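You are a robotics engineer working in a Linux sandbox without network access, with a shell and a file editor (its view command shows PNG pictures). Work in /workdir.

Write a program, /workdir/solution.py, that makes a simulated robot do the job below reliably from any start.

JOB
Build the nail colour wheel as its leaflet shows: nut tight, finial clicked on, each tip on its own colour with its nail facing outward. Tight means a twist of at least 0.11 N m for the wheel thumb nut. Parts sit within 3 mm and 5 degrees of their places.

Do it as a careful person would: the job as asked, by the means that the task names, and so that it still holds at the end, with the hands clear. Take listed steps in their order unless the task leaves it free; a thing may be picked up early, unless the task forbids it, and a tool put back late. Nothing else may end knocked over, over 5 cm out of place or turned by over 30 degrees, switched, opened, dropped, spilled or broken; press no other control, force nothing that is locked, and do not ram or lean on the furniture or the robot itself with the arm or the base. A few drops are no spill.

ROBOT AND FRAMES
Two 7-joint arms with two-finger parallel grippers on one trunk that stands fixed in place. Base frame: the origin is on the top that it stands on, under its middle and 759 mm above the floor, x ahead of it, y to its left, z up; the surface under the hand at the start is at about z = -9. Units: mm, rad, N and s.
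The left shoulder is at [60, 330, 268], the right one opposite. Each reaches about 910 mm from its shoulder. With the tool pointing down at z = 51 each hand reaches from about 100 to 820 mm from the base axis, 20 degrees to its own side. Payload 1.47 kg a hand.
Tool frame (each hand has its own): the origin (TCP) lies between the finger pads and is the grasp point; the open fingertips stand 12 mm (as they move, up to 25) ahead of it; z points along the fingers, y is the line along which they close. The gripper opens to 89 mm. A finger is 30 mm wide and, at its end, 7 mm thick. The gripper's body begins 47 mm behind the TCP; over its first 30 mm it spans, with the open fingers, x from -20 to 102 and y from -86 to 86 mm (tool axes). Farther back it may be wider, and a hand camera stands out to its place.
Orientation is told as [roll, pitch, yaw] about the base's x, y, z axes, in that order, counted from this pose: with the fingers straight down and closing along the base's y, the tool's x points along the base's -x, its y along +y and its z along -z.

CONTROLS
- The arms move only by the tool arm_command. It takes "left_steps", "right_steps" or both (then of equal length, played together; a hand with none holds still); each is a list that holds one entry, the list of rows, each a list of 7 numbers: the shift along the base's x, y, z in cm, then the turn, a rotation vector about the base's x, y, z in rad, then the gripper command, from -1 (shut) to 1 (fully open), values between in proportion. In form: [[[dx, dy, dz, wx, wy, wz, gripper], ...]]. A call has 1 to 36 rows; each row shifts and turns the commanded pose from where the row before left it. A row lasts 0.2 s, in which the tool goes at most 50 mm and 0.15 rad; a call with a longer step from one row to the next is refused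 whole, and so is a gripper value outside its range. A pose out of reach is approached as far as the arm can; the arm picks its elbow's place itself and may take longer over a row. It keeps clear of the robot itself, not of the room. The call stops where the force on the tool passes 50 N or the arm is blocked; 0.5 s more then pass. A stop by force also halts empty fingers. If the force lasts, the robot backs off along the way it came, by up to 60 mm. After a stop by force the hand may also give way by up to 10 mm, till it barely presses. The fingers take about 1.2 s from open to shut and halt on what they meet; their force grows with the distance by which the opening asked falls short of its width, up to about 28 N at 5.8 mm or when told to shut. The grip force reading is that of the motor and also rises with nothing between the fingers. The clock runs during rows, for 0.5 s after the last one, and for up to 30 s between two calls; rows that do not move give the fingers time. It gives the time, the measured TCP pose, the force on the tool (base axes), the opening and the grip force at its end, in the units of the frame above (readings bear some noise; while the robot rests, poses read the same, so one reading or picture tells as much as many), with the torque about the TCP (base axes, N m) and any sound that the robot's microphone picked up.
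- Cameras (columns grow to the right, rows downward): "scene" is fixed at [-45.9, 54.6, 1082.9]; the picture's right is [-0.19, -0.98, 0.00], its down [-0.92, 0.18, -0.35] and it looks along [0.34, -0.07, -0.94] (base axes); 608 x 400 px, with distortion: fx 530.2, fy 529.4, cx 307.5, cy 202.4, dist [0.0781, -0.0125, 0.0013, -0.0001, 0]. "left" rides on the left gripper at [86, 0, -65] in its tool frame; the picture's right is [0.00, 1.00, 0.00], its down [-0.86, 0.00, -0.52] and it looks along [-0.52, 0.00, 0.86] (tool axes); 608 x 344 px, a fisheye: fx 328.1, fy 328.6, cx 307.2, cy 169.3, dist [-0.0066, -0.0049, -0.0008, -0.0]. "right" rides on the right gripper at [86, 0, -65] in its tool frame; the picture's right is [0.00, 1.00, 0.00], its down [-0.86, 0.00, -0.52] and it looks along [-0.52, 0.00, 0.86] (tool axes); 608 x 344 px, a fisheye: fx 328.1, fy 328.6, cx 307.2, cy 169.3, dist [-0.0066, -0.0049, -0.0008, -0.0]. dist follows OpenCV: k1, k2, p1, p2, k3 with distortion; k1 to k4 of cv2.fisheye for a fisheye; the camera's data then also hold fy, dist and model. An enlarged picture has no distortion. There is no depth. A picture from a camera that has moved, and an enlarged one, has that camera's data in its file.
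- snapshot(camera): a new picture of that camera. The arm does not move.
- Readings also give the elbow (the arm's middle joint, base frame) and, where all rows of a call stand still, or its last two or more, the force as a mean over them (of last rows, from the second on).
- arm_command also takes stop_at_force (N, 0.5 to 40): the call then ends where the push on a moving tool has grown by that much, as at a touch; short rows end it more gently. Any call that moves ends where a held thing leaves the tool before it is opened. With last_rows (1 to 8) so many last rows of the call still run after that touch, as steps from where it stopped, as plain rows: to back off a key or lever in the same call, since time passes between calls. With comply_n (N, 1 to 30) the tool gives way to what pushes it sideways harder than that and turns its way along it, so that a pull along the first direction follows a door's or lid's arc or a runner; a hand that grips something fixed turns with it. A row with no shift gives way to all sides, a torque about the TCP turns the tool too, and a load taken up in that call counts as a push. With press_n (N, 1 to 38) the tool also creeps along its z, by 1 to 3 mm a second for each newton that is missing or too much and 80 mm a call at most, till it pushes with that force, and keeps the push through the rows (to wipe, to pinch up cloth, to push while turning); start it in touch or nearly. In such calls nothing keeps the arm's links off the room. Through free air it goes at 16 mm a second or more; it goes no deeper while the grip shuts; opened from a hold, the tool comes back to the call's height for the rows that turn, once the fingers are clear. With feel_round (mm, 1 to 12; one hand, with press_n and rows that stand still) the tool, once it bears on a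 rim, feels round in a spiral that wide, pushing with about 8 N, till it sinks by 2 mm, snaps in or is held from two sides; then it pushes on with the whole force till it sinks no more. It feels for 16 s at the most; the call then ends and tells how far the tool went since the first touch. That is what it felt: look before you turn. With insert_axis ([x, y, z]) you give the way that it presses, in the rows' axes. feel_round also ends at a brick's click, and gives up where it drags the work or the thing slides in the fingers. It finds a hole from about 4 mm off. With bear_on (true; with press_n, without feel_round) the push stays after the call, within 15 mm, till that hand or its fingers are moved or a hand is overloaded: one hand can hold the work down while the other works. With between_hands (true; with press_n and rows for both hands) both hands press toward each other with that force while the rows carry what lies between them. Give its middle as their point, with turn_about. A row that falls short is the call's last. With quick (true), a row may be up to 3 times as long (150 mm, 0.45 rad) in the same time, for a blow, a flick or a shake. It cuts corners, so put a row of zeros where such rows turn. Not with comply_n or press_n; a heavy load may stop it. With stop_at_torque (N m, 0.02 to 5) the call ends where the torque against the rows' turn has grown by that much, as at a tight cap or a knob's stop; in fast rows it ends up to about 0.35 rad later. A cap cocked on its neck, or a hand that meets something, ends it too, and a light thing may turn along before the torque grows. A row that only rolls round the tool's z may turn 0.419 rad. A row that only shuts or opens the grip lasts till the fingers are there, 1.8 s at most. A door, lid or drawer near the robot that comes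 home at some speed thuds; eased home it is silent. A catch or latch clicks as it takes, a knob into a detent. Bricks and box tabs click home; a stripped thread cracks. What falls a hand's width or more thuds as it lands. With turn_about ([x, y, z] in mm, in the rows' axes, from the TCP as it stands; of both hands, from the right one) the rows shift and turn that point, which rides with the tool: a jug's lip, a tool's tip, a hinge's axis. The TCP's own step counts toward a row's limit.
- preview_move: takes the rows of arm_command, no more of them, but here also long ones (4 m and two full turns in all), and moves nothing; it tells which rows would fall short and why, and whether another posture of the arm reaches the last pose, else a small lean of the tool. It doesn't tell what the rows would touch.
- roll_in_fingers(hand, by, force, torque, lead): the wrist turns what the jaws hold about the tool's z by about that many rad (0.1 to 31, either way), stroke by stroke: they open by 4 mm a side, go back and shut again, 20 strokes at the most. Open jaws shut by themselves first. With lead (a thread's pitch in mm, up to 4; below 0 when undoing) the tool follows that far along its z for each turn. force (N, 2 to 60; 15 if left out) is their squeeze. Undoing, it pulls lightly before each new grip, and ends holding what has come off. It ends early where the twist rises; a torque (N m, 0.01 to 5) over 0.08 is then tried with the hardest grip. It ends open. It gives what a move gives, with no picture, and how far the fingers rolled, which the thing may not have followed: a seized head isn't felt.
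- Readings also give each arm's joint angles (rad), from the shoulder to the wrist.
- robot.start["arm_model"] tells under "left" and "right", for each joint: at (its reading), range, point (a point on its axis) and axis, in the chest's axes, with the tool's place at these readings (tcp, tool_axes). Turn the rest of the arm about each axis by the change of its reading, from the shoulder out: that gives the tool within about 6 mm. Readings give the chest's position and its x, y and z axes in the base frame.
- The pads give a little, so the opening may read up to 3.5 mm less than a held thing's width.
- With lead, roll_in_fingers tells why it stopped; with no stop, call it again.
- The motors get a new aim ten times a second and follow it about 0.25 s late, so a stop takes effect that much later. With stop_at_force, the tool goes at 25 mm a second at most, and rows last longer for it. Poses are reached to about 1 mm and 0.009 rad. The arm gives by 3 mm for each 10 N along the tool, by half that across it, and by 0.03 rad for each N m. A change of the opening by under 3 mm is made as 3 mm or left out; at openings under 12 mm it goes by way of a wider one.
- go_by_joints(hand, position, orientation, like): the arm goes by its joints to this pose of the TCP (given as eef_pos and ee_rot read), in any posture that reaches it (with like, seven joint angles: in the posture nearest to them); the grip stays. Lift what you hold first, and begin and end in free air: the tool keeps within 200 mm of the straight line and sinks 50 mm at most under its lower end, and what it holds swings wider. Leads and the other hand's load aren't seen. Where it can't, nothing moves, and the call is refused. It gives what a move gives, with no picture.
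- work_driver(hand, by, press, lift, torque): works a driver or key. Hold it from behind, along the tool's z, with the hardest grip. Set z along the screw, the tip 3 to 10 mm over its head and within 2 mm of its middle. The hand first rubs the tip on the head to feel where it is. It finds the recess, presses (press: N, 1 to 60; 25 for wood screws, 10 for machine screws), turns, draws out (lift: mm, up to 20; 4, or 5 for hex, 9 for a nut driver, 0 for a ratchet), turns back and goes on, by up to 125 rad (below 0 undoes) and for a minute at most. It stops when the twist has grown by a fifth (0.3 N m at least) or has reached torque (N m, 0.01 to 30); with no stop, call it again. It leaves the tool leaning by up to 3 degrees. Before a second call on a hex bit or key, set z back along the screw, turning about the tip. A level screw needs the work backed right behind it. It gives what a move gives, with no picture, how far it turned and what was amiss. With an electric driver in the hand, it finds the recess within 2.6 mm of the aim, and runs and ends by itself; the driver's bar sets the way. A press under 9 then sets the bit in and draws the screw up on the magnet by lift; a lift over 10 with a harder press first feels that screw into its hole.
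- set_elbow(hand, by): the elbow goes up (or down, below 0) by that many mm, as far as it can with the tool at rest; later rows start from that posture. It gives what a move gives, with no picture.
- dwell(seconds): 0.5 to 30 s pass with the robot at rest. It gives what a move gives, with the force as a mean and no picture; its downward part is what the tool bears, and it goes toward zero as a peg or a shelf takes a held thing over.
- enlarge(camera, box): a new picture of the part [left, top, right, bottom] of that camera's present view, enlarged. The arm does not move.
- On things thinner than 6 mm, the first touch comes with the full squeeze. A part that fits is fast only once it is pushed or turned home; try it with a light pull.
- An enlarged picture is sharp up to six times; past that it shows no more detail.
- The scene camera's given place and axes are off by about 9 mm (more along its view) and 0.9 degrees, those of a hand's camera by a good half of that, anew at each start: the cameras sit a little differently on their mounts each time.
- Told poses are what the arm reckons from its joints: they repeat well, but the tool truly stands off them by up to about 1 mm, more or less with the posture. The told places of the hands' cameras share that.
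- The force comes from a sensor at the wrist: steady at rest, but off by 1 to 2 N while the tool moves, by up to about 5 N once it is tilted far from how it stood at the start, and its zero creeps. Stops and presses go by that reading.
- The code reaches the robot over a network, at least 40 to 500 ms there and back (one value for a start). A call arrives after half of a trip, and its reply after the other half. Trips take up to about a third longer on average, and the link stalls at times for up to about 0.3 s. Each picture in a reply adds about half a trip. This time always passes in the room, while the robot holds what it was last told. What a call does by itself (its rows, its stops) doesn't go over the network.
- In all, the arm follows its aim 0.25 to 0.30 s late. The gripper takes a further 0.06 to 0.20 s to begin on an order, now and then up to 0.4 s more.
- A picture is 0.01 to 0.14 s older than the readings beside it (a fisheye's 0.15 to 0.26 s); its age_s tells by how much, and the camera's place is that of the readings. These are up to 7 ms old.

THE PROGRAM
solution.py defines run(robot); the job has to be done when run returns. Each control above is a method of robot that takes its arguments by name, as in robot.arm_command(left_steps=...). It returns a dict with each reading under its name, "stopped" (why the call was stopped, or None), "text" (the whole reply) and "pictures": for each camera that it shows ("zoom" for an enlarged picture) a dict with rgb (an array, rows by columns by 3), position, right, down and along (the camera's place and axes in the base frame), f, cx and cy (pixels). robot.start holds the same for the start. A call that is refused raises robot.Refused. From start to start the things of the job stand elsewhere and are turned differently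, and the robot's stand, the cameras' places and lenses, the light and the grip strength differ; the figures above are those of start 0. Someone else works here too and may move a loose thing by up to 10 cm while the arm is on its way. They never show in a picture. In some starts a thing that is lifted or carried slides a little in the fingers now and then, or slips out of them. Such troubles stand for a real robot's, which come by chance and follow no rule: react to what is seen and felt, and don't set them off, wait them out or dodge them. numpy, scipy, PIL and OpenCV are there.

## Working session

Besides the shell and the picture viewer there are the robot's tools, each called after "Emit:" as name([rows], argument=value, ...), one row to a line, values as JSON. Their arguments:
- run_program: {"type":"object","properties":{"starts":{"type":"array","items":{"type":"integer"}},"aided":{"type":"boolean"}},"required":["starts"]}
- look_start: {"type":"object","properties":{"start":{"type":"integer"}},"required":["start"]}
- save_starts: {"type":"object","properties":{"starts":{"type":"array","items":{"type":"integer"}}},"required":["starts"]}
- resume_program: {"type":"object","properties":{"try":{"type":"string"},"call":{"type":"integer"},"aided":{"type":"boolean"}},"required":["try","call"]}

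Start 0 reads:
time: 0.0
left_eef_pos: [541.6, 8.8, 288.9]
left_ee_rot: [0.0, 0.0, 0.0]
left_wrist_force: [0.0, 0.0, 0.0]
left_moment: [0.0, 0.0, 0.0]
left_finger_gap: 88.8
left_grip_force: 0.0
left_joint angles: [0.312, 0.377, 0.356, 1.4, -0.131, 1.388, -2.471]
left_elbow: [201.2, 264.9, 521.9]
right_eef_pos: [393.1, -372.2, 285.4]
right_ee_rot: [-0.002, 0.002, -0.002]
right_wrist_force: [0.0, 0.0, 0.0]
right_moment: [0.0, 0.0, 0.0]
right_finger_gap: 88.8
right_grip_force: 0.0
right_joint angles: [-0.967, -0.646, 0.651, 2.318, 0.379, 1.377, 2.646]
right_elbow: [5.1, -194.0, 527.0]
chest position: [0.1, 0.1, 268.0]
chest axes: [[1.0, 0.0005, 0.0], [-0.0005, 1.0, 0.0], [0.0, 0.0, 1.0]]
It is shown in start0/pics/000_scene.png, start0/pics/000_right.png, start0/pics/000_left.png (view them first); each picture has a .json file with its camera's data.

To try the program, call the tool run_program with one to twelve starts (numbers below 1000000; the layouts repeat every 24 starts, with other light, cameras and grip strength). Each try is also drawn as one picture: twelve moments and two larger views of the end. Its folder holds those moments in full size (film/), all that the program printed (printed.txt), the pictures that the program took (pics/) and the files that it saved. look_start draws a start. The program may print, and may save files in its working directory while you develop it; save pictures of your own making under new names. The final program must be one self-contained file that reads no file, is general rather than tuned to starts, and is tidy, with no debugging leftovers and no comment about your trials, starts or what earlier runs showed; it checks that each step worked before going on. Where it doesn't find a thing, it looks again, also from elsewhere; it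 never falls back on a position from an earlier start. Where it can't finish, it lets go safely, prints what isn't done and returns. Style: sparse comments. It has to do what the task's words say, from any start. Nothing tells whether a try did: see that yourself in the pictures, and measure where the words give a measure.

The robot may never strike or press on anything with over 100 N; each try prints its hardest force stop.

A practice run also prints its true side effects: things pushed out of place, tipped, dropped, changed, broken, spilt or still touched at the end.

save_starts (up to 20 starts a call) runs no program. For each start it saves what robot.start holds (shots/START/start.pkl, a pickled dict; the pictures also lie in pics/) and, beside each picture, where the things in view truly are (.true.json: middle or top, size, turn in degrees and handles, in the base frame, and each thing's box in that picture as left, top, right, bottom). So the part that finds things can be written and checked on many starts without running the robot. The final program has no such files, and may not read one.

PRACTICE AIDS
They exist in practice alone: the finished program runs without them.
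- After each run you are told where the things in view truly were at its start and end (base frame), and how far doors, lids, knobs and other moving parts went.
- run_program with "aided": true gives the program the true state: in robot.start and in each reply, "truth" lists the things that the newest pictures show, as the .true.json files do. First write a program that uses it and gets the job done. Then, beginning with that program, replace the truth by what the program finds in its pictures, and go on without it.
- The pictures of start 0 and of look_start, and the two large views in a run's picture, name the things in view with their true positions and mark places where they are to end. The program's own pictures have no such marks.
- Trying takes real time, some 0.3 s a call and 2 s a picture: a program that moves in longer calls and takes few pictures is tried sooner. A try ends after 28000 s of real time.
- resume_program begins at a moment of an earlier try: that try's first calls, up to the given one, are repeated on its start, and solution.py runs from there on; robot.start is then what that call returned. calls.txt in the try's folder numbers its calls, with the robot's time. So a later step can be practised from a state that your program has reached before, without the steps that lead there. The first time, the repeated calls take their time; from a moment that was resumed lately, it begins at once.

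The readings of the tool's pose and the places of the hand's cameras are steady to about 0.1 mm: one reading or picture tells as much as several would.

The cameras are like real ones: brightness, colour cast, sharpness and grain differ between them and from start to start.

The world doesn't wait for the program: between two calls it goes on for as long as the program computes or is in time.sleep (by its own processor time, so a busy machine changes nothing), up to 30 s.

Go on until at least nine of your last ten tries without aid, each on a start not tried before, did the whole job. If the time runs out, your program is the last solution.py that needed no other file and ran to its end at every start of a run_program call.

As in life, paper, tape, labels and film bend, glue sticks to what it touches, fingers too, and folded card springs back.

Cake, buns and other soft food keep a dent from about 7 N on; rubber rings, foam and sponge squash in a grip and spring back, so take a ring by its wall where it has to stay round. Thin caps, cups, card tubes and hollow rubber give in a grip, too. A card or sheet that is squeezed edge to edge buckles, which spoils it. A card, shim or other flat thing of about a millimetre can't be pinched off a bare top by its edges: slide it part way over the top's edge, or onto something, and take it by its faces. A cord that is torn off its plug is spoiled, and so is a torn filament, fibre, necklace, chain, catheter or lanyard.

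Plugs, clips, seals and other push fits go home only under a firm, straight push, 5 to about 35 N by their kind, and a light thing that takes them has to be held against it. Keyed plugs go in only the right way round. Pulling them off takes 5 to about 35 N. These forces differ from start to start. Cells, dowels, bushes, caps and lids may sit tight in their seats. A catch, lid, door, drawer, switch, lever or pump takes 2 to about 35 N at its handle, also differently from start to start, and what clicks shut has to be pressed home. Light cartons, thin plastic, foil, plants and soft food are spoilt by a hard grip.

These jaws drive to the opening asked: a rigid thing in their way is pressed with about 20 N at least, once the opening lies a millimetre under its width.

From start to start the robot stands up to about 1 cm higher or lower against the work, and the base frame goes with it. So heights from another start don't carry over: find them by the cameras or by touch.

```bash
cd /workdir; ls -laR . | head -50; cat start0/pics/*.json
```

```text
.:
total 16
drwxr-xr-x  4 agent agent 4096 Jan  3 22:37 .
drwxr-xr-x 22 root  root  4096 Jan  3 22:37 ..
drwxr-xr-x  2 agent agent 4096 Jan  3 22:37 pics
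drwxr-xr-x  3 agent agent 4096 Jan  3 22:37 start0

./pics:
total 8
drwxr-xr-x 2 agent agent 4096 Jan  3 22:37 .
drwxr-xr-x 4 agent agent 4096 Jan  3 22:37 ..

./start0:
total 12
drwxr-xr-x 3 agent agent 4096 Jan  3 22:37 .
drwxr-xr-x 4 agent agent 4096 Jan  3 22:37 ..
drwxr-xr-x 2 agent agent 4096 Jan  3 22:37 pics

./start0/pics:
total 956
drwxr-xr-x 2 agent agent   4096 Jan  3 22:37 .
drwxr-xr-x 3 agent agent   4096 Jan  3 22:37 ..
-rw-r--r-- 1 agent agent    267 Jan  1  1970 000_left.json
-rw-r--r-- 1 agent agent 283752 Jan  1  1970 000_left.png
-rw-r--r-- 1 agent agent    269 Jan  1  1970 000_right.json
-rw-r--r-- 1 agent agent 294500 Jan  1  1970 000_right.png
-rw-r--r-- 1 agent agent    274 Jan  1  1970 000_scene.json
-rw-r--r-- 1 agent agent 373259 Jan  1  1970 000_scene.png
{"position": [455.2, 8.8, 353.2], "right": [-0.0003, 1.0, 0.0006], "down": [0.8563, -0.0001, 0.5165], "along": [0.5166, 0.0007, -0.8563], "f": 328.1, "cx": 307.2, "cy": 169.3, "fy": 328.6, "dist": [-0.0066, -0.0049, -0.0008, -0.0], "model": "fisheye", "age_s": 0.174}{"position": [306.6, -371.7, 350.4], "right": [0.0021, 1.0, -0.0001], "down": [0.8566, -0.0016, 0.516], "along": [0.516, -0.0012, -0.8566], "f": 328.1, "cx": 307.2, "cy": 169.3, "fy": 328.6, "dist": [-0.0066, -0.0049, -0.0008, -0.0], "model": "fisheye", "age_s": 0.204}{"position": [-45.9, 54.6, 1082.9], "right": [-0.1918, -0.9814, 0.0], "down": [-0.9188, 0.1796, -0.3515], "along": [0.345, -0.0674, -0.9362], "f": 530.2, "cx": 307.5, "cy": 202.4, "fy": 529.4, "dist": [0.0781, -0.0125, 0.0013, -0.0001, 0], "model": "radial", "age_s": 0.032}
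```

View /workdir/start0/pics/000_scene.png

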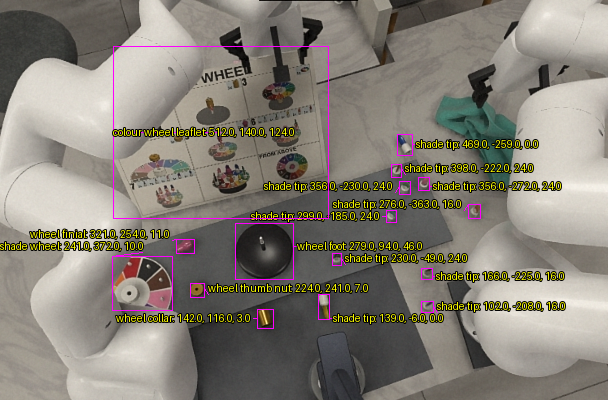

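View /workdir/start0/pics/000_right.png

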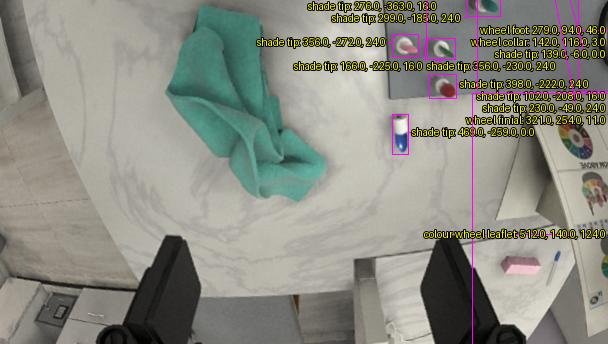

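View /workdir/start0/pics/000_left.png

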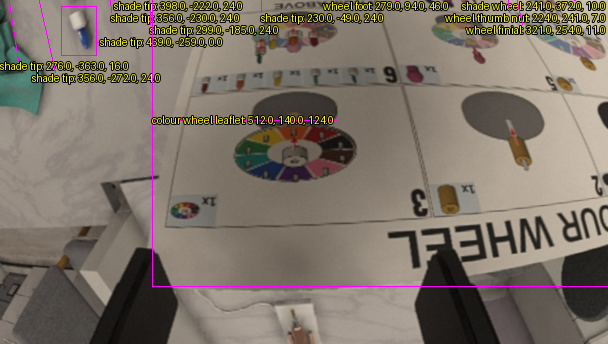

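Emit:
save_starts(starts=[0,1,2,3,4,5,6,7,8,9,10,11])

```text
shots/0: start.pkl, pics/000_scene.true.json, pics/000_right.true.json, pics/000_left.true.json
shots/1: start.pkl, pics/000_scene.true.json, pics/000_right.true.json, pics/000_left.true.json
shots/2: start.pkl, pics/000_scene.true.json, pics/000_right.true.json, pics/000_left.true.json
shots/3: start.pkl, pics/000_scene.true.json, pics/000_right.true.json, pics/000_left.true.json
shots/4: start.pkl, pics/000_scene.true.json, pics/000_right.true.json, pics/000_left.true.json
shots/5: start.pkl, pics/000_scene.true.json, pics/000_right.true.json, pics/000_left.true.json
shots/6: start.pkl, pics/000_scene.true.json, pics/000_right.true.json, pics/000_left.true.json
shots/7: start.pkl, pics/000_scene.true.json, pics/000_right.true.json, pics/000_left.true.json
shots/8: start.pkl, pics/000_scene.true.json, pics/000_right.true.json, pics/000_left.true.json
shots/9: start.pkl, pics/000_scene.true.json, pics/000_right.true.json, pics/000_left.true.json
shots/10: start.pkl, pics/000_scene.true.json, pics/000_right.true.json, pics/000_left.true.json
shots/11: start.pkl, pics/000_scene.true.json, pics/000_right.true.json, pics/000_left.true.json
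```

```bash
cd /workdir; ls -R shots | head -40; cat shots/0/pics/*scene.true.json; nproc; free -g; python3 -c "import cv2,scipy,numpy;print(cv2.__version__,scipy.__version__,numpy.__version__)"; pip list 2>/dev/null
```

```text
shots:
0
1
10
11
2
3
4
5
6
7
8
9

shots/0:
pics
start.pkl

shots/0/pics:
000_left.json
000_left.png
000_left.true.json
000_right.json
000_right.png
000_right.true.json
000_scene.json
000_scene.png
000_scene.true.json

shots/1:
pics
start.pkl

shots/1/pics:
000_left.json
000_left.png
000_left.true.json
000_right.json
000_right.png
000_right.true.json
{"time_s": 0.0, "things": [{"name": "wheel foot", "centre": [279.0, 94.0, 46.0], "size": [120.0, 120.0, 94.0], "yaw": -97.0, "tilt": 0, "foot_top_z": [-1.0, 93.0], "box": [235, 223, 293, 279]}, {"name": "wheel collar", "centre": [142.0, 116.0, 3.0], "size": [24.0, 23.0, 30.0], "yaw": -82.0, "tilt": 90, "foot_top_z": [-14.0, 19.0], "box": [257, 309, 273, 328]}, {"name": "shade wheel", "centre": [241.0, 372.0, 10.0], "size": [160.0, 160.0, 22.0], "yaw": 88.0, "tilt": 0, "foot_top_z": [-1.0, 21.0], "box": [112, 256, 172, 310]}, {"name": "shade tip", "centre": [398.0, -222.0, 24.0], "size": [18.0, 18.0, 50.0], "yaw": -42.0, "tilt": 0, "foot_top_z": [-1.0, 49.0], "box": [391, 164, 401, 177]}, {"name": "shade tip", "centre": [276.0, -363.0, 16.0], "size": [18.0, 18.0, 50.0], "yaw": -4.0, "tilt": 0, "foot_top_z": [-9.0, 41.0], "box": [468, 204, 480, 218]}, {"name": "shade tip", "centre": [139.0, -6.0, 0.0], "size": [18.0, 18.0, 50.0], "yaw": -89.0, "tilt": 92, "foot_top_z": [-13.0, 13.0], "box": [318, 294, 329, 319]}, {"name": "shade tip", "centre": [356.0, -230.0, 24.0], "size": [18.0, 18.0, 50.0], "yaw": 48.0, "tilt": 0, "foot_top_z": [-1.0, 49.0], "box": [399, 181, 410, 194]}, {"name": "shade tip", "centre":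 [299.0, -185.0, 24.0], "size": [18.0, 18.0, 50.0], "yaw": 34.0, "tilt": 0, "foot_top_z": [-1.0, 49.0], "box": [386, 210, 396, 222]}, {"name": "shade tip", "centre": [469.0, -259.0, 0.0], "size": [18.0, 18.0, 50.0], "yaw": 104.0, "tilt": 91, "foot_top_z": [-11.0, 11.0], "box": [397, 134, 412, 155]}, {"name": "shade tip", "centre": [102.0, -208.0, 16.0], "size": [18.0, 18.0, 50.0], "yaw": -78.0, "tilt": 0, "foot_top_z": [-9.0, 41.0], "box": [421, 301, 433, 312]}, {"name": "shade tip", "centre": [356.0, -272.0, 24.0], "size": [18.0, 18.0, 50.0], "yaw": -85.0, "tilt": 0, "foot_top_z": [-1.0, 49.0], "box": [418, 177, 429, 190]}, {"name": "shade tip", "centre": [166.0, -225.0, 16.0], "size": [18.0, 18.0, 50.0], "yaw": 108.0, "tilt": 0, "foot_top_z": [-9.0, 41.0], "box": [421, 268, 432, 279]}, {"name": "shade tip", "centre": [230.0, -49.0, 24.0], "size": [18.0, 18.0, 50.0], "yaw": 88.0, "tilt": 0, "foot_top_z": [-1.0, 49.0], "box": [332, 253, 341, 265]}, {"name": "wheel thumb nut", "centre": [224.0, 241.0, 7.0], "size": [26.0, 25.0, 15.0], "yaw": -124.0, "tilt": 0, "foot_top_z": [-1.0, 14.0], "box": [190, 283, 204, 297]}, {"name": "wheel finial", "centre": [321.0, 254.0, 11.0], "size": [26.0, 26.0, 32.0], "yaw": 103.0, "tilt": 79, "foot_top_z": [-5.0, 27.0], "box": [176, 239, 194, 253]}, {"name": "colour wheel leaflet", "centre": [512.0, 140.0, 124.0], "size": [420.0, 193.0, 265.0], "yaw": -87.0, "tilt": 0, "foot_top_z": [-9.0, 257.0], "box": [113, 46, 328, 218]}]}2
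               total        used        free      shared  buff/cache   available
Mem:               3           0           3           0           0           3
Swap:              0           0           0
4.12.0 1.16.1 2.3.5
```

Emit:
save_starts(starts=[12,13,14,15,16,17,18,19,20,21,22,23])

```text
shots/12: start.pkl, pics/000_scene.true.json, pics/000_right.true.json, pics/000_left.true.json
shots/13: start.pkl, pics/000_scene.true.json, pics/000_right.true.json, pics/000_left.true.json
shots/14: start.pkl, pics/000_scene.true.json, pics/000_right.true.json, pics/000_left.true.json
shots/15: start.pkl, pics/000_scene.true.json, pics/000_right.true.json, pics/000_left.true.json
shots/16: start.pkl, pics/000_scene.true.json, pics/000_right.true.json, pics/000_left.true.json
shots/17: start.pkl, pics/000_scene.true.json, pics/000_right.true.json, pics/000_left.true.json
shots/18: start.pkl, pics/000_scene.true.json, pics/000_right.true.json, pics/000_left.true.json
shots/19: start.pkl, pics/000_scene.true.json, pics/000_right.true.json, pics/000_left.true.json
shots/20: start.pkl, pics/000_scene.true.json, pics/000_right.true.json, pics/000_left.true.json
shots/21: start.pkl, pics/000_scene.true.json, pics/000_right.true.json, pics/000_left.true.json
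shots/22: start.pkl, pics/000_scene.true.json, pics/000_right.true.json, pics/000_left.true.json
shots/23: start.pkl, pics/000_scene.true.json, pics/000_right.true.json, pics/000_left.true.json
```

```bash
cd /workdir; python3 -c "
import pickle
d=pickle.load(open('shots/0/start.pkl','rb'))
for k,v in d.items():
    if k=='pictures':
        for c,p in v.items(): print(c,{a:(b if a!='rgb' else b.shape) for a,b in p.items()})
    else: print(k,':',v)
"
python3 -c "
from PIL import Image
for g in range(2):
    W=Image.new('RGB',(608*3,400*2))
    for i in range(6):
        W.paste(Image.open(f'shots/{g*6+i}/pics/000_scene.png'),((i%3)*608,(i//3)*400))
    W.save(f'/tmp/m{g}.png')
"
```

```text
stopped : None
text : time: 0.0
left_eef_pos: [541.6, 8.8, 288.9]
left_ee_rot: [0.0, 0.0, 0.0]
left_wrist_force: [0.0, 0.0, 0.0]
left_moment: [0.0, 0.0, 0.0]
left_finger_gap: 88.8
left_grip_force: 0.0
left_joint angles: [0.312, 0.377, 0.356, 1.4, -0.131, 1.388, -2.471]
left_elbow: [201.2, 264.9, 521.9]
right_eef_pos: [393.1, -372.2, 285.4]
right_ee_rot: [-0.002, 0.002, -0.002]
right_wrist_force: [0.0, 0.0, 0.0]
right_moment: [0.0, 0.0, 0.0]
right_finger_gap: 88.8
right_grip_force: 0.0
right_joint angles: [-0.967, -0.646, 0.651, 2.318, 0.379, 1.377, 2.646]
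right_elbow: [5.1, -194.0, 527.0]
chest position: [0.1, 0.1, 268.0]
chest axes: [[1.0, 0.0005, 0.0], [-0.0005, 1.0, 0.0], [0.0, 0.0, 1.0]]
time : 0.0
left_eef_pos : [541.6, 8.8, 288.9]
left_ee_rot : [0.0, 0.0, 0.0]
left_wrist_force : [0.0, 0.0, 0.0]
left_moment : [0.0, 0.0, 0.0]
left_finger_gap : 88.8
left_grip_force : 0.0
left_joint angles : [0.312, 0.377, 0.356, 1.4, -0.131, 1.388, -2.471]
left_elbow : [201.2, 264.9, 521.9]
right_eef_pos : [393.1, -372.2, 285.4]
right_ee_rot : [-0.002, 0.002, -0.002]
right_wrist_force : [0.0, 0.0, 0.0]
right_moment : [0.0, 0.0, 0.0]
right_finger_gap : 88.8
right_grip_force : 0.0
right_joint angles : [-0.967, -0.646, 0.651, 2.318, 0.379, 1.377, 2.646]
right_elbow : [5.1, -194.0, 527.0]
chest position : [0.1, 0.1, 268.0]
chest axes : [[1.0, 0.0005, 0.0], [-0.0005, 1.0, 0.0], [0.0, 0.0, 1.0]]
scene {'position': array([ -45.9,   54.6, 1082.9]), 'right': array([-0.1918, -0.9814,  0.    ]), 'down': array([-0.9188,  0.1796, -0.3515]), 'along': array([ 0.345 , -0.0674, -0.9362]), 'f': 530.2, 'cx': 307.5, 'cy': 202.4, 'fy': 529.4, 'dist': array([ 0.0781, -0.0125,  0.0013, -0.0001,  0.    ]), 'model': 'radial', 'age_s': 0.032, 'rgb': (400, 608, 3)}
right {'position': array([ 306.6, -371.7,  350.4]), 'right': array([ 2.1e-03,  1.0e+00, -1.0e-04]), 'down': array([ 0.8566, -0.0016,  0.516 ]), 'along': array([ 0.516 , -0.0012, -0.8566]), 'f': 328.1, 'cx': 307.2, 'cy': 169.3, 'fy': 328.6, 'dist': array([-0.0066, -0.0049, -0.0008, -0.    ]), 'model': 'fisheye', 'age_s': 0.204, 'rgb': (344, 608, 3)}
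left {'position': array([455.2,   8.8, 353.2]), 'right': array([-3.e-04,  1.e+00,  6.e-04]), 'down': array([ 8.563e-01, -1.000e-04,  5.165e-01]), 'along': array([ 5.166e-01,  7.000e-04, -8.563e-01]), 'f': 328.1, 'cx': 307.2, 'cy': 169.3, 'fy': 328.6, 'dist': array([-0.0066, -0.0049, -0.0008, -0.    ]), 'model': 'fisheye', 'age_s': 0.174, 'rgb': (344, 608, 3)}
arm_model : {'left': {'at': [0.31189, 0.37751, 0.35657, 1.39923, -0.13125, 1.38823, -2.47208], 'range': [[-3.05433, 3.05433], [-2.02458, 2.05949], [-3.05433, 3.05433], [-0.05236, 3.15905], [-3.05433, 3.05433], [-1.65806, 3.10669], [-3.05433, 3.05433]], 'point': [[60.0, 330.0, 0.0], [60.0, 330.0, 0.0], [162.8, 296.8, 272.4], [200.7, 265.4, 254.3], [482.1, 55.7, 267.6], [482.1, 55.7, 267.6], [541.7, 8.6, 170.6]], 'axis': [[0.0, 0.0, -1.0], [0.3069, 0.9517, 0.0], [-0.3509, 0.1132, -0.9296], [0.5964, 0.7923, -0.1287], [-0.7712, 0.6101, 0.1817], [0.6204, 0.7843, 0.0], [0.0001, 0.0, 1.0]], 'slides': [False, False, False, False, False, False, False], 'tcp': [541.7, 8.6, 20.8], 'tool_axes': [[-1.0, -0.0002, 0.0001], [-0.0002, 1.0, 0.0], [-0.0001, 0.0, -1.0]]}, 'right': {'at': [-0.96744, -0.64542, 0.65101, 2.3185, 0.37926, 1.37776, 2.64592], 'range': [[-3.05433, 3.05433], [-2.02458, 2.05949], [-3.05433, 3.05433], [-0.05236, 3.15905], [-3.05433, 3.05433], [-1.65806, 3.10669], [-3.05433, 3.05433]], 'point': [[60.0, -330.0, 0.0], [60.0, -330.0, 0.0], [-40.0, -184.9, 234.1], [5.1, -194.3, 259.2], [326.4, -336.0, 264.0], [326.4, -336.0, 264.0], [393.1, -372.4, 166.9]], 'axis': [[0.0, 0.0, 1.0], [0.8234, 0.5674, 0.0], [-0.3414, 0.4954, 0.7988], [0.3804, 0.85, -0.3645], [0.8623, -0.4684, -0.1923], [0.4771, 0.8789, -0.0013], [-0.001, -0.0009, -1.0]], 'slides': [False, False, False, False, False, False, False], 'tcp': [392.9, -372.5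, 17.1], 'tool_axes': [[-1.0, 0.0017, 0.001], [0.0017, 1.0, -0.0009], [-0.001, -0.0009, -1.0]]}}
```

View /tmp/m0.png

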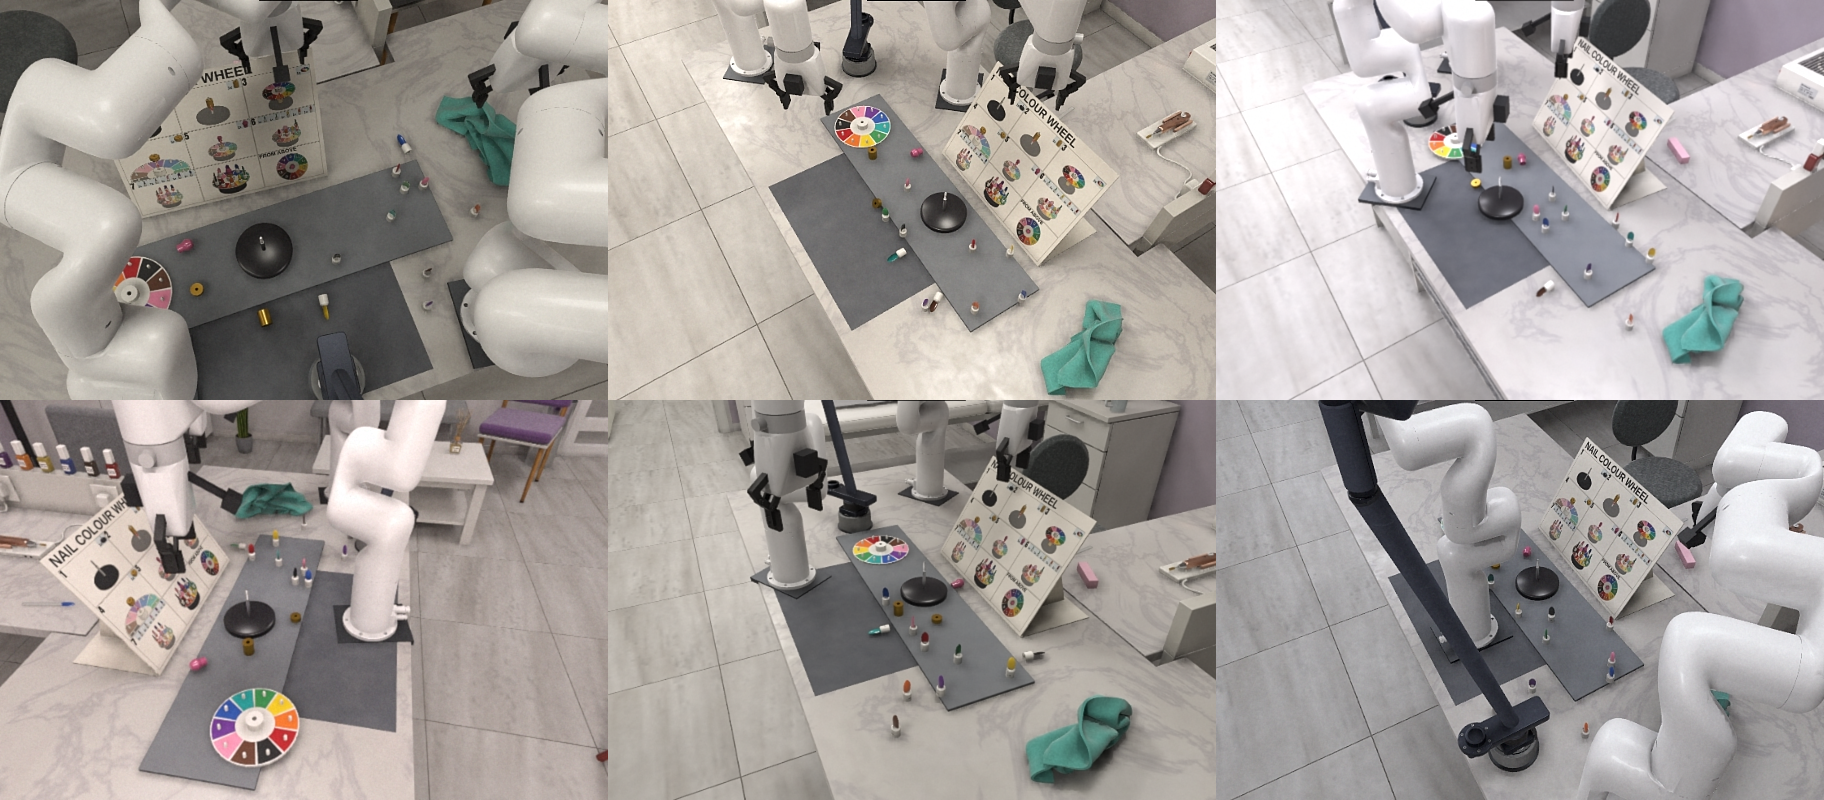

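View /tmp/m1.png

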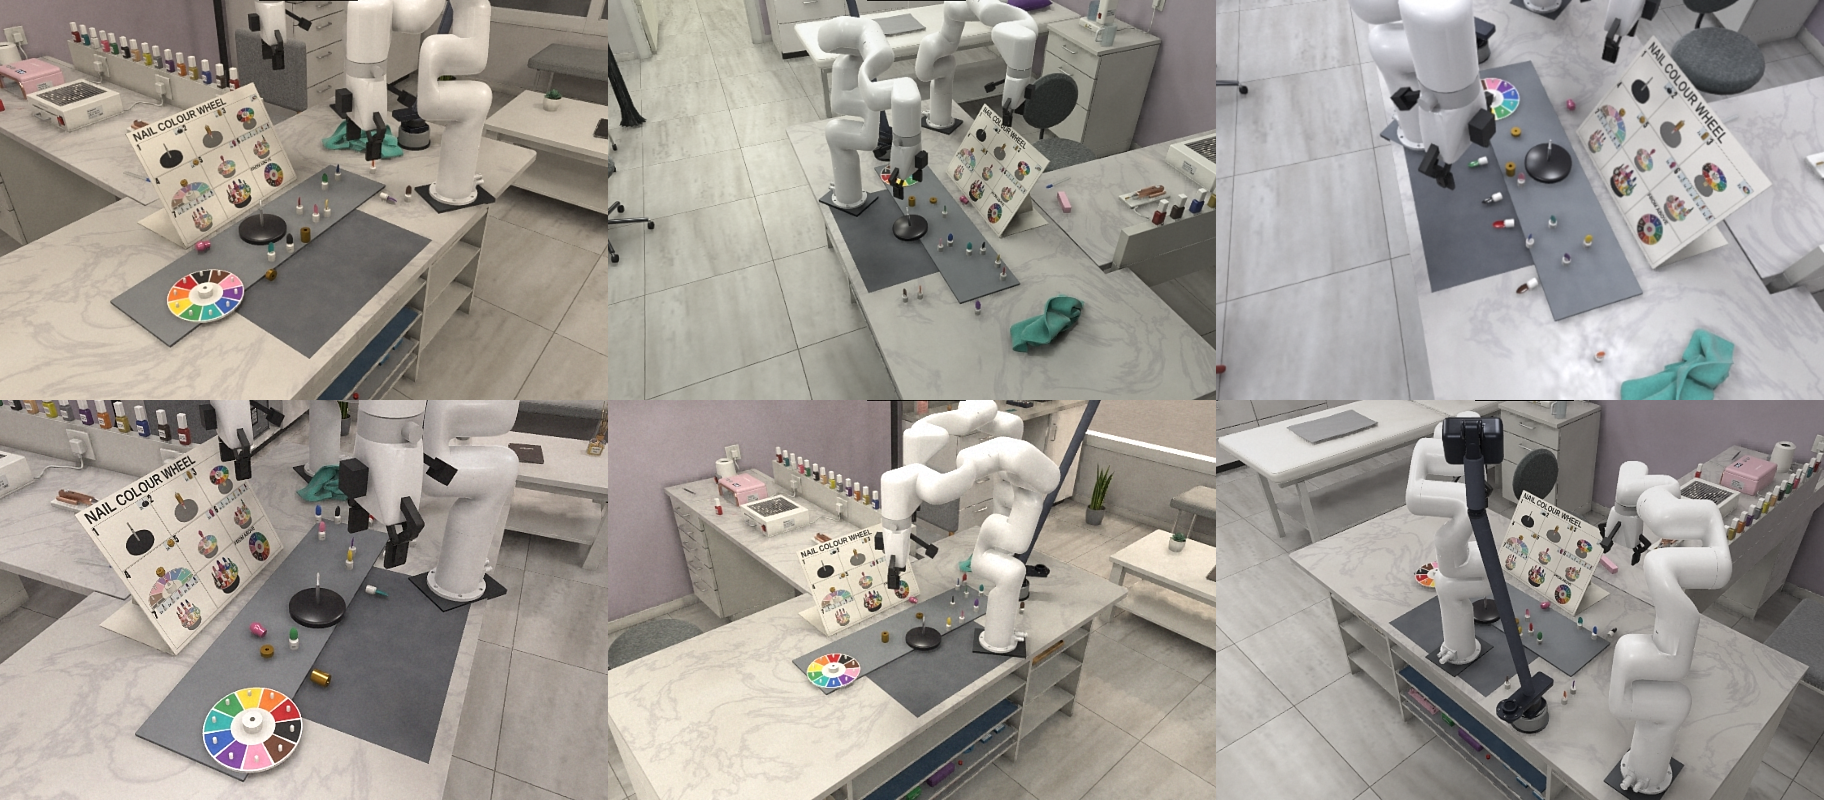

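```bash
cd /workdir; mkdir -p dev; cat > dev/lay.py <<'E'
import json,pickle,numpy as np,cv2
def things(s):
    T={}
    for c in('scene','left','right'):
        for t in json.load(open(f'/workdir/shots/{s}/pics/000_{c}.true.json'))['things']:
            T[(t['name'],tuple(t['centre']))]=t
    return list(T.values())
if __name__=='__main__':
  for g in range(2):
    W=np.full((3*520,4*480,3),255,np.uint8)
    for i in range(12):
        s=g*12+i
        d=pickle.load(open(f'shots/{s}/start.pkl','rb'))
        im=np.full((520,480,3),245,np.uint8)
        k=0.29
        P=lambda x,y:(int(240-y*k),int(400-x*k))
        for sh in(330,-330):
            cv2.circle(im,P(60,sh),int(63*k),(0,0,0),1); cv2.circle(im,P(60,sh),int(700*k),(200,200,200),1)
        cv2.circle(im,P(0,0),3,(0,0,0),-1)
        T=things(s);n=0;ly=0;txt=''
        for t in T:
            c=t['centre'];nm=t['name']
            col={'wheel foot':(0,0,0),'wheel collar':(0,160,200),'shade wheel':(255,0,0),'shade tip':(0,150,0),'wheel thumb nut':(0,100,255),'wheel finial':(255,0,255)}.get(nm,(100,100,100))
            if 'leaflet' in nm:
                a=np.radians(t['yaw']);R=np.array([[np.cos(a),-np.sin(a)],[np.sin(a),np.cos(a)]])
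                pts=[P(*(R@np.array([u*210,v*96])+c[:2])) for u,v in((1,1),(1,-1),(-1,-1),(-1,1))]
                cv2.polylines(im,[np.array(pts)],True,col,1);txt+=f" leaf z{t['foot_top_z']}"
            else:
                if nm=='shade tip':
                    n+=1
                    if t['tilt']>20: ly+=1;col=(0,0,255)
                else: txt+=f" {nm.split()[-1]}{[int(v) for v in c]}t{t['tilt']}"
                cv2.circle(im,P(*c[:2]),max(2,int(t['size'][0]/2*k)),col,-1)
        for h in('left','right'): cv2.drawMarker(im,P(*d[h+'_eef_pos'][:2]),(0,0,0),0,8)
        cv2.putText(im,str(s),(10,30),0,1,(0,0,0),2)
        cv2.rectangle(im,(0,0),(479,519),(0,0,0),1)
        W[(i//4)*520:(i//4+1)*520,(i%4)*480:(i%4+1)*480]=im
        print(s,n,ly,txt)
        print('    ',d['left_eef_pos'],d['left_ee_rot'],d['right_eef_pos'],d['right_ee_rot'],d['pictures']['scene']['position'],d['pictures']['scene']['f'],d['pictures']['left']['f'],d['pictures']['left']['model'],d['arm_model']['left']['point'][0])
    cv2.imwrite(f'/tmp/l{g}.png',W)
E
python3 dev/lay.py
```

```text
0 10 2  foot[279, 94, 46]t0 collar[142, 116, 3]t90 wheel[241, 372, 10]t0 nut[224, 241, 7]t0 finial[321, 254, 11]t79 leaf z[-9.0, 257.0]
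     [541.6, 8.8, 288.9] [0.0, 0.0, 0.0] [393.1, -372.2, 285.4] [-0.002, 0.002, -0.002] [ -45.9   54.6 1082.9] 530.2 328.1 fisheye [60.0, 330.0, 0.0]
1 10 2  foot[514, 342, 51]t0 collar[362, 122, 19]t0 wheel[261, 71, 15]t0 nut[516, 169, 7]t53 finial[336, 240, 16]t79 leaf z[-4.0, 261.0]
     [407.1, 506.6, 337.1] [0.0, 0.0, 0.0] [462.6, 10.1, 285.2] [0.0, 0.0, 0.002] [1270.   382.3 1153.7] 530.2 328.1 fisheye [60.0, 330.0, 0.0]
2 10 1  foot[340, -334, 45]t0 collar[324, -185, 13]t0 wheel[150, -107, 9]t0 nut[257, -274, -1]t11 finial[360, -158, 10]t79 leaf z[-10.0, 256.0]
     [454.1, -89.2, 285.5] [0.0, 0.0, 0.0] [357.0, -532.2, 338.8] [0.0, 0.0, 0.0] [  597.9 -1310.6   989. ] 530.2 328.1 fisheye [60.0, 330.0, 0.0]
3 10 1  foot[340, 321, 54]t0 collar[335, 420, 22]t0 wheel[311, 602, 18]t0 nut[233, 325, 14]t0 finial[436, 460, 19]t79 leaf z[-1.0, 264.0]
     [417.0, 465.9, 303.6] [0.0, 0.0, 0.0] [462.5, 15.5, 290.6] [0.002, -0.002, 0.0] [ 233.1 1055.2  688.2] 422.6 328.1 fisheye [60.0, 330.0, 0.0]
4 10 2  foot[394, -196, 51]t0 collar[393, -304, 19]t0 wheel[171, -89, 15]t0 nut[487, -279, 12]t0 finial[446, -116, 8]t79 leaf z[-4.0, 262.0]
     [511.9, -0.7, 295.5] [-0.002, -0.002, 0.002] [350.1, -539.4, 354.1] [0.0, 0.0, 0.0] [ 1021.1 -1123.3   782.7] 530.2 328.1 fisheye [60.0, 330.0, 0.0]
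5 10 0  foot[281, 389, 48]t0 collar[253, 575, 16]t0 wheel[225, 722, 12]t0 nut[212, 504, 9]t0 finial[315, 507, 13]t79 bottle[790, -29, 164]t0
     [67.8, 730.5, 318.3] [0.0, 0.0, 0.002] [462.8, 14.7, 332.1] [0.004, -0.004, 0.0] [-241.9 -486.2 1052.2] 530.2 328.1 fisheye [60.0, 330.0, 0.0]
6 10 1  foot[594, 315, 47]t0 collar[506, 390, 15]t0 wheel[768, 501, 11]t0 nut[622, 489, 4]t90 finial[747, 339, 12]t79 leaf z[-8.0, 257.0]
     [410.6, 492.5, 288.8] [0.0, 0.0, 0.0] [462.4, 18.8, 331.1] [0.0, 0.0, 0.0] [ 828.5 1375.4  778.2] 530.2 328.1 fisheye [60.0, 330.0, 0.0]
7 10 0  foot[333, -361, 44]t7 collar[271, -243, 13]t0 wheel[137, -106, 9]t0 nut[329, -192, 6]t0 finial[418, -126, 2]t77 leaf z[-10.0, 255.0]
     [519.4, -5.0, 309.3] [0.0, -0.002, -0.002] [415.9, -487.4, 286.3] [0.0, 0.0, 0.0] [ 1076.6 -1489.4  1144.6] 530.2 328.1 fisheye [60.0, 330.0, 0.0]
8 10 4  foot[401, -256, 55]t0 collar[333, -328, 23]t0 wheel[156, -142, 19]t0 nut[281, -214, 15]t0 finial[359, -47, 11]t77 leaf z[0.0, 265.0]
     [456.5, -75.4, 273.5] [0.0, 0.0, 0.0] [381.3, -544.7, 341.9] [0.0, 0.0, 0.0] [ 664.  -854.7  885.2] 428.9 328.1 fisheye [60.0, 330.0, 0.0]
9 10 3  foot[382, 281, 50]t0 collar[461, 459, 7]t90 wheel[607, 505, 14]t0 nut[527, 362, 11]t0 finial[522, 300, 15]t79 leaf z[-5.0, 261.0]
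     [403.4, 498.1, 305.1] [0.0, 0.0, 0.0] [460.6, 47.2, 245.0] [0.0, 0.0, 0.0] [726.6 971.9 666.8] 484.1 328.1 fisheye [60.0, 330.0, 0.0]
10 10 0  foot[306, 361, 47]t0 collar[431, 387, 15]t0 wheel[556, 565, 11]t0 nut[337, 235, 8]t0 finial[376, 128, 4]t77 leaf z[-8.0, 258.0]
     [359.3, 555.0, 350.8] [0.0, 0.0, 0.0] [386.9, 59.0, 322.8] [-0.005, 0.002, 0.007] [ 138.2 1771.7 1057.9] 530.2 328.1 fisheye [60.0, 330.0, 0.0]Traceback (most recent call last):
  File "/workdir/dev/lay.py", line 32, in <module>
    else: txt+=f" {nm.split()[-1]}{[int(v) for v in c]}t{t['tilt']}"
                                                         ~^^^^^^^^
KeyError: 'tilt'
```

View /tmp/l0.png

```text
The path /tmp/l0.png does not exist. Please provide a valid path.
```

View /tmp/l1.png

```text
The path /tmp/l1.png does not exist. Please provide a valid path.
```

```bash
cd /workdir; sed -i "s/t{t\['tilt'\]}/t{t.get('tilt')}/; s/t\['tilt'\]>20/t.get('tilt',0)>20/" dev/lay.py; python3 dev/lay.py | tail -26
```

```text
0 10 2  foot[279, 94, 46]t0 collar[142, 116, 3]t90 wheel[241, 372, 10]t0 nut[224, 241, 7]t0 finial[321, 254, 11]t79 leaf z[-9.0, 257.0]
     [541.6, 8.8, 288.9] [0.0, 0.0, 0.0] [393.1, -372.2, 285.4] [-0.002, 0.002, -0.002] [ -45.9   54.6 1082.9] 530.2 328.1 fisheye [60.0, 330.0, 0.0]
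1 10 2  foot[514, 342, 51]t0 collar[362, 122, 19]t0 wheel[261, 71, 15]t0 nut[516, 169, 7]t53 finial[336, 240, 16]t79 leaf z[-4.0, 261.0]
     [407.1, 506.6, 337.1] [0.0, 0.0, 0.0] [462.6, 10.1, 285.2] [0.0, 0.0, 0.002] [1270.   382.3 1153.7] 530.2 328.1 fisheye [60.0, 330.0, 0.0]
2 10 1  foot[340, -334, 45]t0 collar[324, -185, 13]t0 wheel[150, -107, 9]t0 nut[257, -274, -1]t11 finial[360, -158, 10]t79 leaf z[-10.0, 256.0]
     [454.1, -89.2, 285.5] [0.0, 0.0, 0.0] [357.0, -532.2, 338.8] [0.0, 0.0, 0.0] [  597.9 -1310.6   989. ] 530.2 328.1 fisheye [60.0, 330.0, 0.0]
3 10 1  foot[340, 321, 54]t0 collar[335, 420, 22]t0 wheel[311, 602, 18]t0 nut[233, 325, 14]t0 finial[436, 460, 19]t79 leaf z[-1.0, 264.0]
     [417.0, 465.9, 303.6] [0.0, 0.0, 0.0] [462.5, 15.5, 290.6] [0.002, -0.002, 0.0] [ 233.1 1055.2  688.2] 422.6 328.1 fisheye [60.0, 330.0, 0.0]
4 10 2  foot[394, -196, 51]t0 collar[393, -304, 19]t0 wheel[171, -89, 15]t0 nut[487, -279, 12]t0 finial[446, -116, 8]t79 leaf z[-4.0, 262.0]
     [511.9, -0.7, 295.5] [-0.002, -0.002, 0.002] [350.1, -539.4, 354.1] [0.0, 0.0, 0.0] [ 1021.1 -1123.3   782.7] 530.2 328.1 fisheye [60.0, 330.0, 0.0]
5 10 0  foot[281, 389, 48]t0 collar[253, 575, 16]t0 wheel[225, 722, 12]t0 nut[212, 504, 9]t0 finial[315, 507, 13]t79 bottle[790, -29, 164]t0
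     [67.8, 730.5, 318.3] [0.0, 0.0, 0.002] [462.8, 14.7, 332.1] [0.004, -0.004, 0.0] [-241.9 -486.2 1052.2] 530.2 328.1 fisheye [60.0, 330.0, 0.0]
6 10 1  foot[594, 315, 47]t0 collar[506, 390, 15]t0 wheel[768, 501, 11]t0 nut[622, 489, 4]t90 finial[747, 339, 12]t79 leaf z[-8.0, 257.0]
     [410.6, 492.5, 288.8] [0.0, 0.0, 0.0] [462.4, 18.8, 331.1] [0.0, 0.0, 0.0] [ 828.5 1375.4  778.2] 530.2 328.1 fisheye [60.0, 330.0, 0.0]
7 10 0  foot[333, -361, 44]t7 collar[271, -243, 13]t0 wheel[137, -106, 9]t0 nut[329, -192, 6]t0 finial[418, -126, 2]t77 leaf z[-10.0, 255.0]
     [519.4, -5.0, 309.3] [0.0, -0.002, -0.002] [415.9, -487.4, 286.3] [0.0, 0.0, 0.0] [ 1076.6 -1489.4  1144.6] 530.2 328.1 fisheye [60.0, 330.0, 0.0]
8 10 4  foot[401, -256, 55]t0 collar[333, -328, 23]t0 wheel[156, -142, 19]t0 nut[281, -214, 15]t0 finial[359, -47, 11]t77 leaf z[0.0, 265.0]
     [456.5, -75.4, 273.5] [0.0, 0.0, 0.0] [381.3, -544.7, 341.9] [0.0, 0.0, 0.0] [ 664.  -854.7  885.2] 428.9 328.1 fisheye [60.0, 330.0, 0.0]
9 10 3  foot[382, 281, 50]t0 collar[461, 459, 7]t90 wheel[607, 505, 14]t0 nut[527, 362, 11]t0 finial[522, 300, 15]t79 leaf z[-5.0, 261.0]
     [403.4, 498.1, 305.1] [0.0, 0.0, 0.0] [460.6, 47.2, 245.0] [0.0, 0.0, 0.0] [726.6 971.9 666.8] 484.1 328.1 fisheye [60.0, 330.0, 0.0]
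10 10 0  foot[306, 361, 47]t0 collar[431, 387, 15]t0 wheel[556, 565, 11]t0 nut[337, 235, 8]t0 finial[376, 128, 4]t77 leaf z[-8.0, 258.0]
     [359.3, 555.0, 350.8] [0.0, 0.0, 0.0] [386.9, 59.0, 322.8] [-0.005, 0.002, 0.007] [ 138.2 1771.7 1057.9] 530.2 328.1 fisheye [60.0, 330.0, 0.0]Traceback (most recent call last):
  File "/workdir/dev/lay.py", line 33, in <module>
    cv2.circle(im,P(*c[:2]),max(2,int(t['size'][0]/2*k)),col,-1)
                                      ~^^^^^^^^
KeyError: 'size'
```

View /tmp/l0.png

```text
The path /tmp/l0.png does not exist. Please provide a valid path.
```

View /tmp/l1.png

```text
The path /tmp/l1.png does not exist. Please provide a valid path.
```

```bash
cd /workdir; sed -i "s/        for t in T:$/        for t in [t for t in T if 'wheel' in t['name'] or 'shade' in t['name']]:/" dev/lay.py; python3 dev/lay.py | tail -26; python3 -c "
import sys;sys.path.insert(0,'dev')
from lay import things
from collections import Counter
print(Counter(t['name'] for s in range(24) for t in things(s)))"
```

```text
11 10 1  foot[243, 395, 51]t0 collar[249, 540, 19]t0 wheel[283, 681, 15]t0 nut[264, 281, 12]t0 finial[394, 258, 16]t79
     [359.4, 545.2, 330.3] [0.0, 0.0, 0.0] [461.7, 34.5, 291.6] [0.0, -0.002, 0.0] [-739.2 -599.  1167. ] 530.2 328.1 fisheye [60.0, 330.0, 0.0]
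12 10 1  foot[457, 252, 50]t0 collar[344, 278, 18]t0 wheel[655, 460, 14]t0 nut[485, 359, 10]t0 finial[709, 302, 6]t78 leaf z[-5.0, 260.0]
     [377.7, 517.4, 337.2] [-0.002, 0.0, 0.001] [383.9, 77.0, 299.5] [0.0, 0.0, 0.0] [ 571.1 1108.8  667.8] 530.2 328.1 fisheye [60.0, 330.0, 0.0]
13 10 3  foot[296, -309, 45]t0 collar[429, -362, 13]t0 wheel[140, -114, 9]t0 nut[455, -453, 6]t0 finial[414, -125, 2]t79 leaf z[-10.0, 255.0]
     [462.1, -26.1, 338.0] [0.0, 0.0, 0.0] [186.1, -710.2, 263.1] [0.0, 0.0, 0.0] [  393.3 -1192.2  1133.8] 530.2 328.1 fisheye [60.0, 330.0, 0.0]
14 10 1  foot[447, -228, 54]t0 collar[311, -189, 22]t0 wheel[160, -85, 18]t0 nut[378, -294, 14]t0 finial[381, -49, 10]t77 leaf z[-1.0, 264.0]
     [462.5, -17.4, 345.4] [0.002, 0.002, 0.004] [386.7, -510.9, 305.1] [0.0, -0.002, -0.002] [ 791.  -998.4  743.6] 414.4 328.1 fisheye [60.0, 330.0, 0.0]
15 10 0  foot[241, -43, 46]t0 collar[254, -213, 14]t0 wheel[198, 189, 10]t0 nut[275, 66, 7]t0 finial[401, -230, 11]t79 leaf z[-9.0, 256.0]
     [390.2, -32.6, 329.0] [0.0, 0.0, 0.0] [386.4, -512.8, 338.9] [0.0, 0.0, 0.0] [-254.6  301.6  806.4] 429.6 328.1 fisheye [60.0, 330.0, 0.0]
16 10 0  foot[370, -295, 52]t0 collar[293, -370, 20]t0 wheel[134, -102, 16]t0 nut[258, -217, 12]t0 finial[480, -224, 9]t79 leaf z[-3.0, 262.0]
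     [456.1, -77.5, 266.3] [0.0, 0.0, 0.0] [359.1, -531.1, 330.5] [-0.002, -0.002, 0.0] [  538.4 -1395.3  1447.9] 530.2 328.1 fisheye [60.0, 330.0, 0.0]
17 10 1  foot[256, -321, 47]t7 collar[520, -383, 16]t0 wheel[154, -135, 12]t0 nut[410, -406, 8]t0 finial[376, -106, 6]t112 leaf z[-7.0, 258.0]
     [385.4, -67.7, 314.9] [0.0, 0.0, 0.0] [451.6, -476.8, 266.0] [0.0, 0.0, 0.0] [  499.7 -1413.7   846. ] 530.2 328.1 fisheye [60.0, 330.0, 0.0]
18 10 1  foot[336, 364, 48]t0 collar[244, 418, 16]t0 wheel[338, 650, 12]t0 nut[268, 224, 9]t0 finial[386, 178, 13]t79 leaf z[-7.0, 259.0]
     [430.4, 474.9, 244.2] [0.0, 0.0, 0.0] [462.1, 21.8, 278.0] [0.0, 0.0, 0.0] [ -94.4 -340.2  671.9] 464.4 328.1 fisheye [60.0, 330.0, 0.0]
19 10 1  foot[366, 331, 52]t0 collar[279, 385, 20]t0 wheel[331, 615, 16]t0 nut[314, 431, 13]t0 finial[436, 458, 17]t79 leaf z[-3.0, 262.0]
     [429.4, 475.9, 281.8] [0.0, 0.0, 0.002] [456.6, 79.9, 266.7] [0.002, -0.002, -0.002] [  54.8 -172.6  843.8] 431.5 328.1 fisheye [60.0, 330.0, 0.0]
20 10 1  foot[421, -221, 50]t0 collar[331, -284, 18]t0 wheel[213, -101, 14]t0 nut[468, -373, 10]t0 finial[539, -237, 15]t79 leaf z[-5.0, 260.0]
     [460.1, -50.4, 223.9] [0.0, -0.002, 0.0] [418.8, -500.7, 322.8] [0.0, 0.0, -0.001] [  862.3 -1278.    886.2] 530.2 328.1 fisheye [60.0, 330.0, 0.0]
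21 10 0  foot[307, -229, 45]t0 collar[186, -356, 13]t0 wheel[218, 11, 9]t0 nut[227, -119, 6]t0 finial[353, -418, 10]t79 leaf z[-10.0, 256.0]
     [386.0, -64.7, 329.3] [0.002, 0.002, 0.0] [67.6, -730.3, 270.0] [0.0, 0.0, -0.002] [ -122.6 -1501.3   446.8] 530.2 328.1 fisheye [60.0, 330.0, 0.0]
22 10 0  foot[308, -135, 47]t0 collar[187, -169, 3]t90 wheel[249, 146, 11]t0 nut[350, -280, 8]t0 finial[410, -238, 12]t79 leaf z[-8.0, 257.0]
     [462.6, -17.2, 247.5] [0.002, -0.003, -0.002] [186.2, -710.0, 265.0] [0.0, 0.0, -0.002] [-229.6 -902.1  812.1] 530.2 328.1 fisheye [60.0, 330.0, 0.0]
23 10 0  foot[402, -229, 50]t0 collar[290, -284, 18]t0 wheel[180, -177, 14]t0 nut[432, -374, 10]t0 finial[362, -54, 11]t180 leaf z[-5.0, 260.0]
     [462.6, -13.8, 273.1] [0.0, 0.0, 0.0] [340.5, -528.7, 353.3] [0.002, 0.0, 0.002] [ 775.6 -904.2  816.6] 419.1 328.1 fisheye [60.0, 330.0, 0.0]
Counter({'shade tip': 240, 'wheel foot': 24, 'wheel collar': 24, 'shade wheel': 24, 'wheel thumb nut': 24, 'wheel finial': 24, 'colour wheel leaflet': 22, 'gel polish bottle': 1, 'client towel': 1})
```

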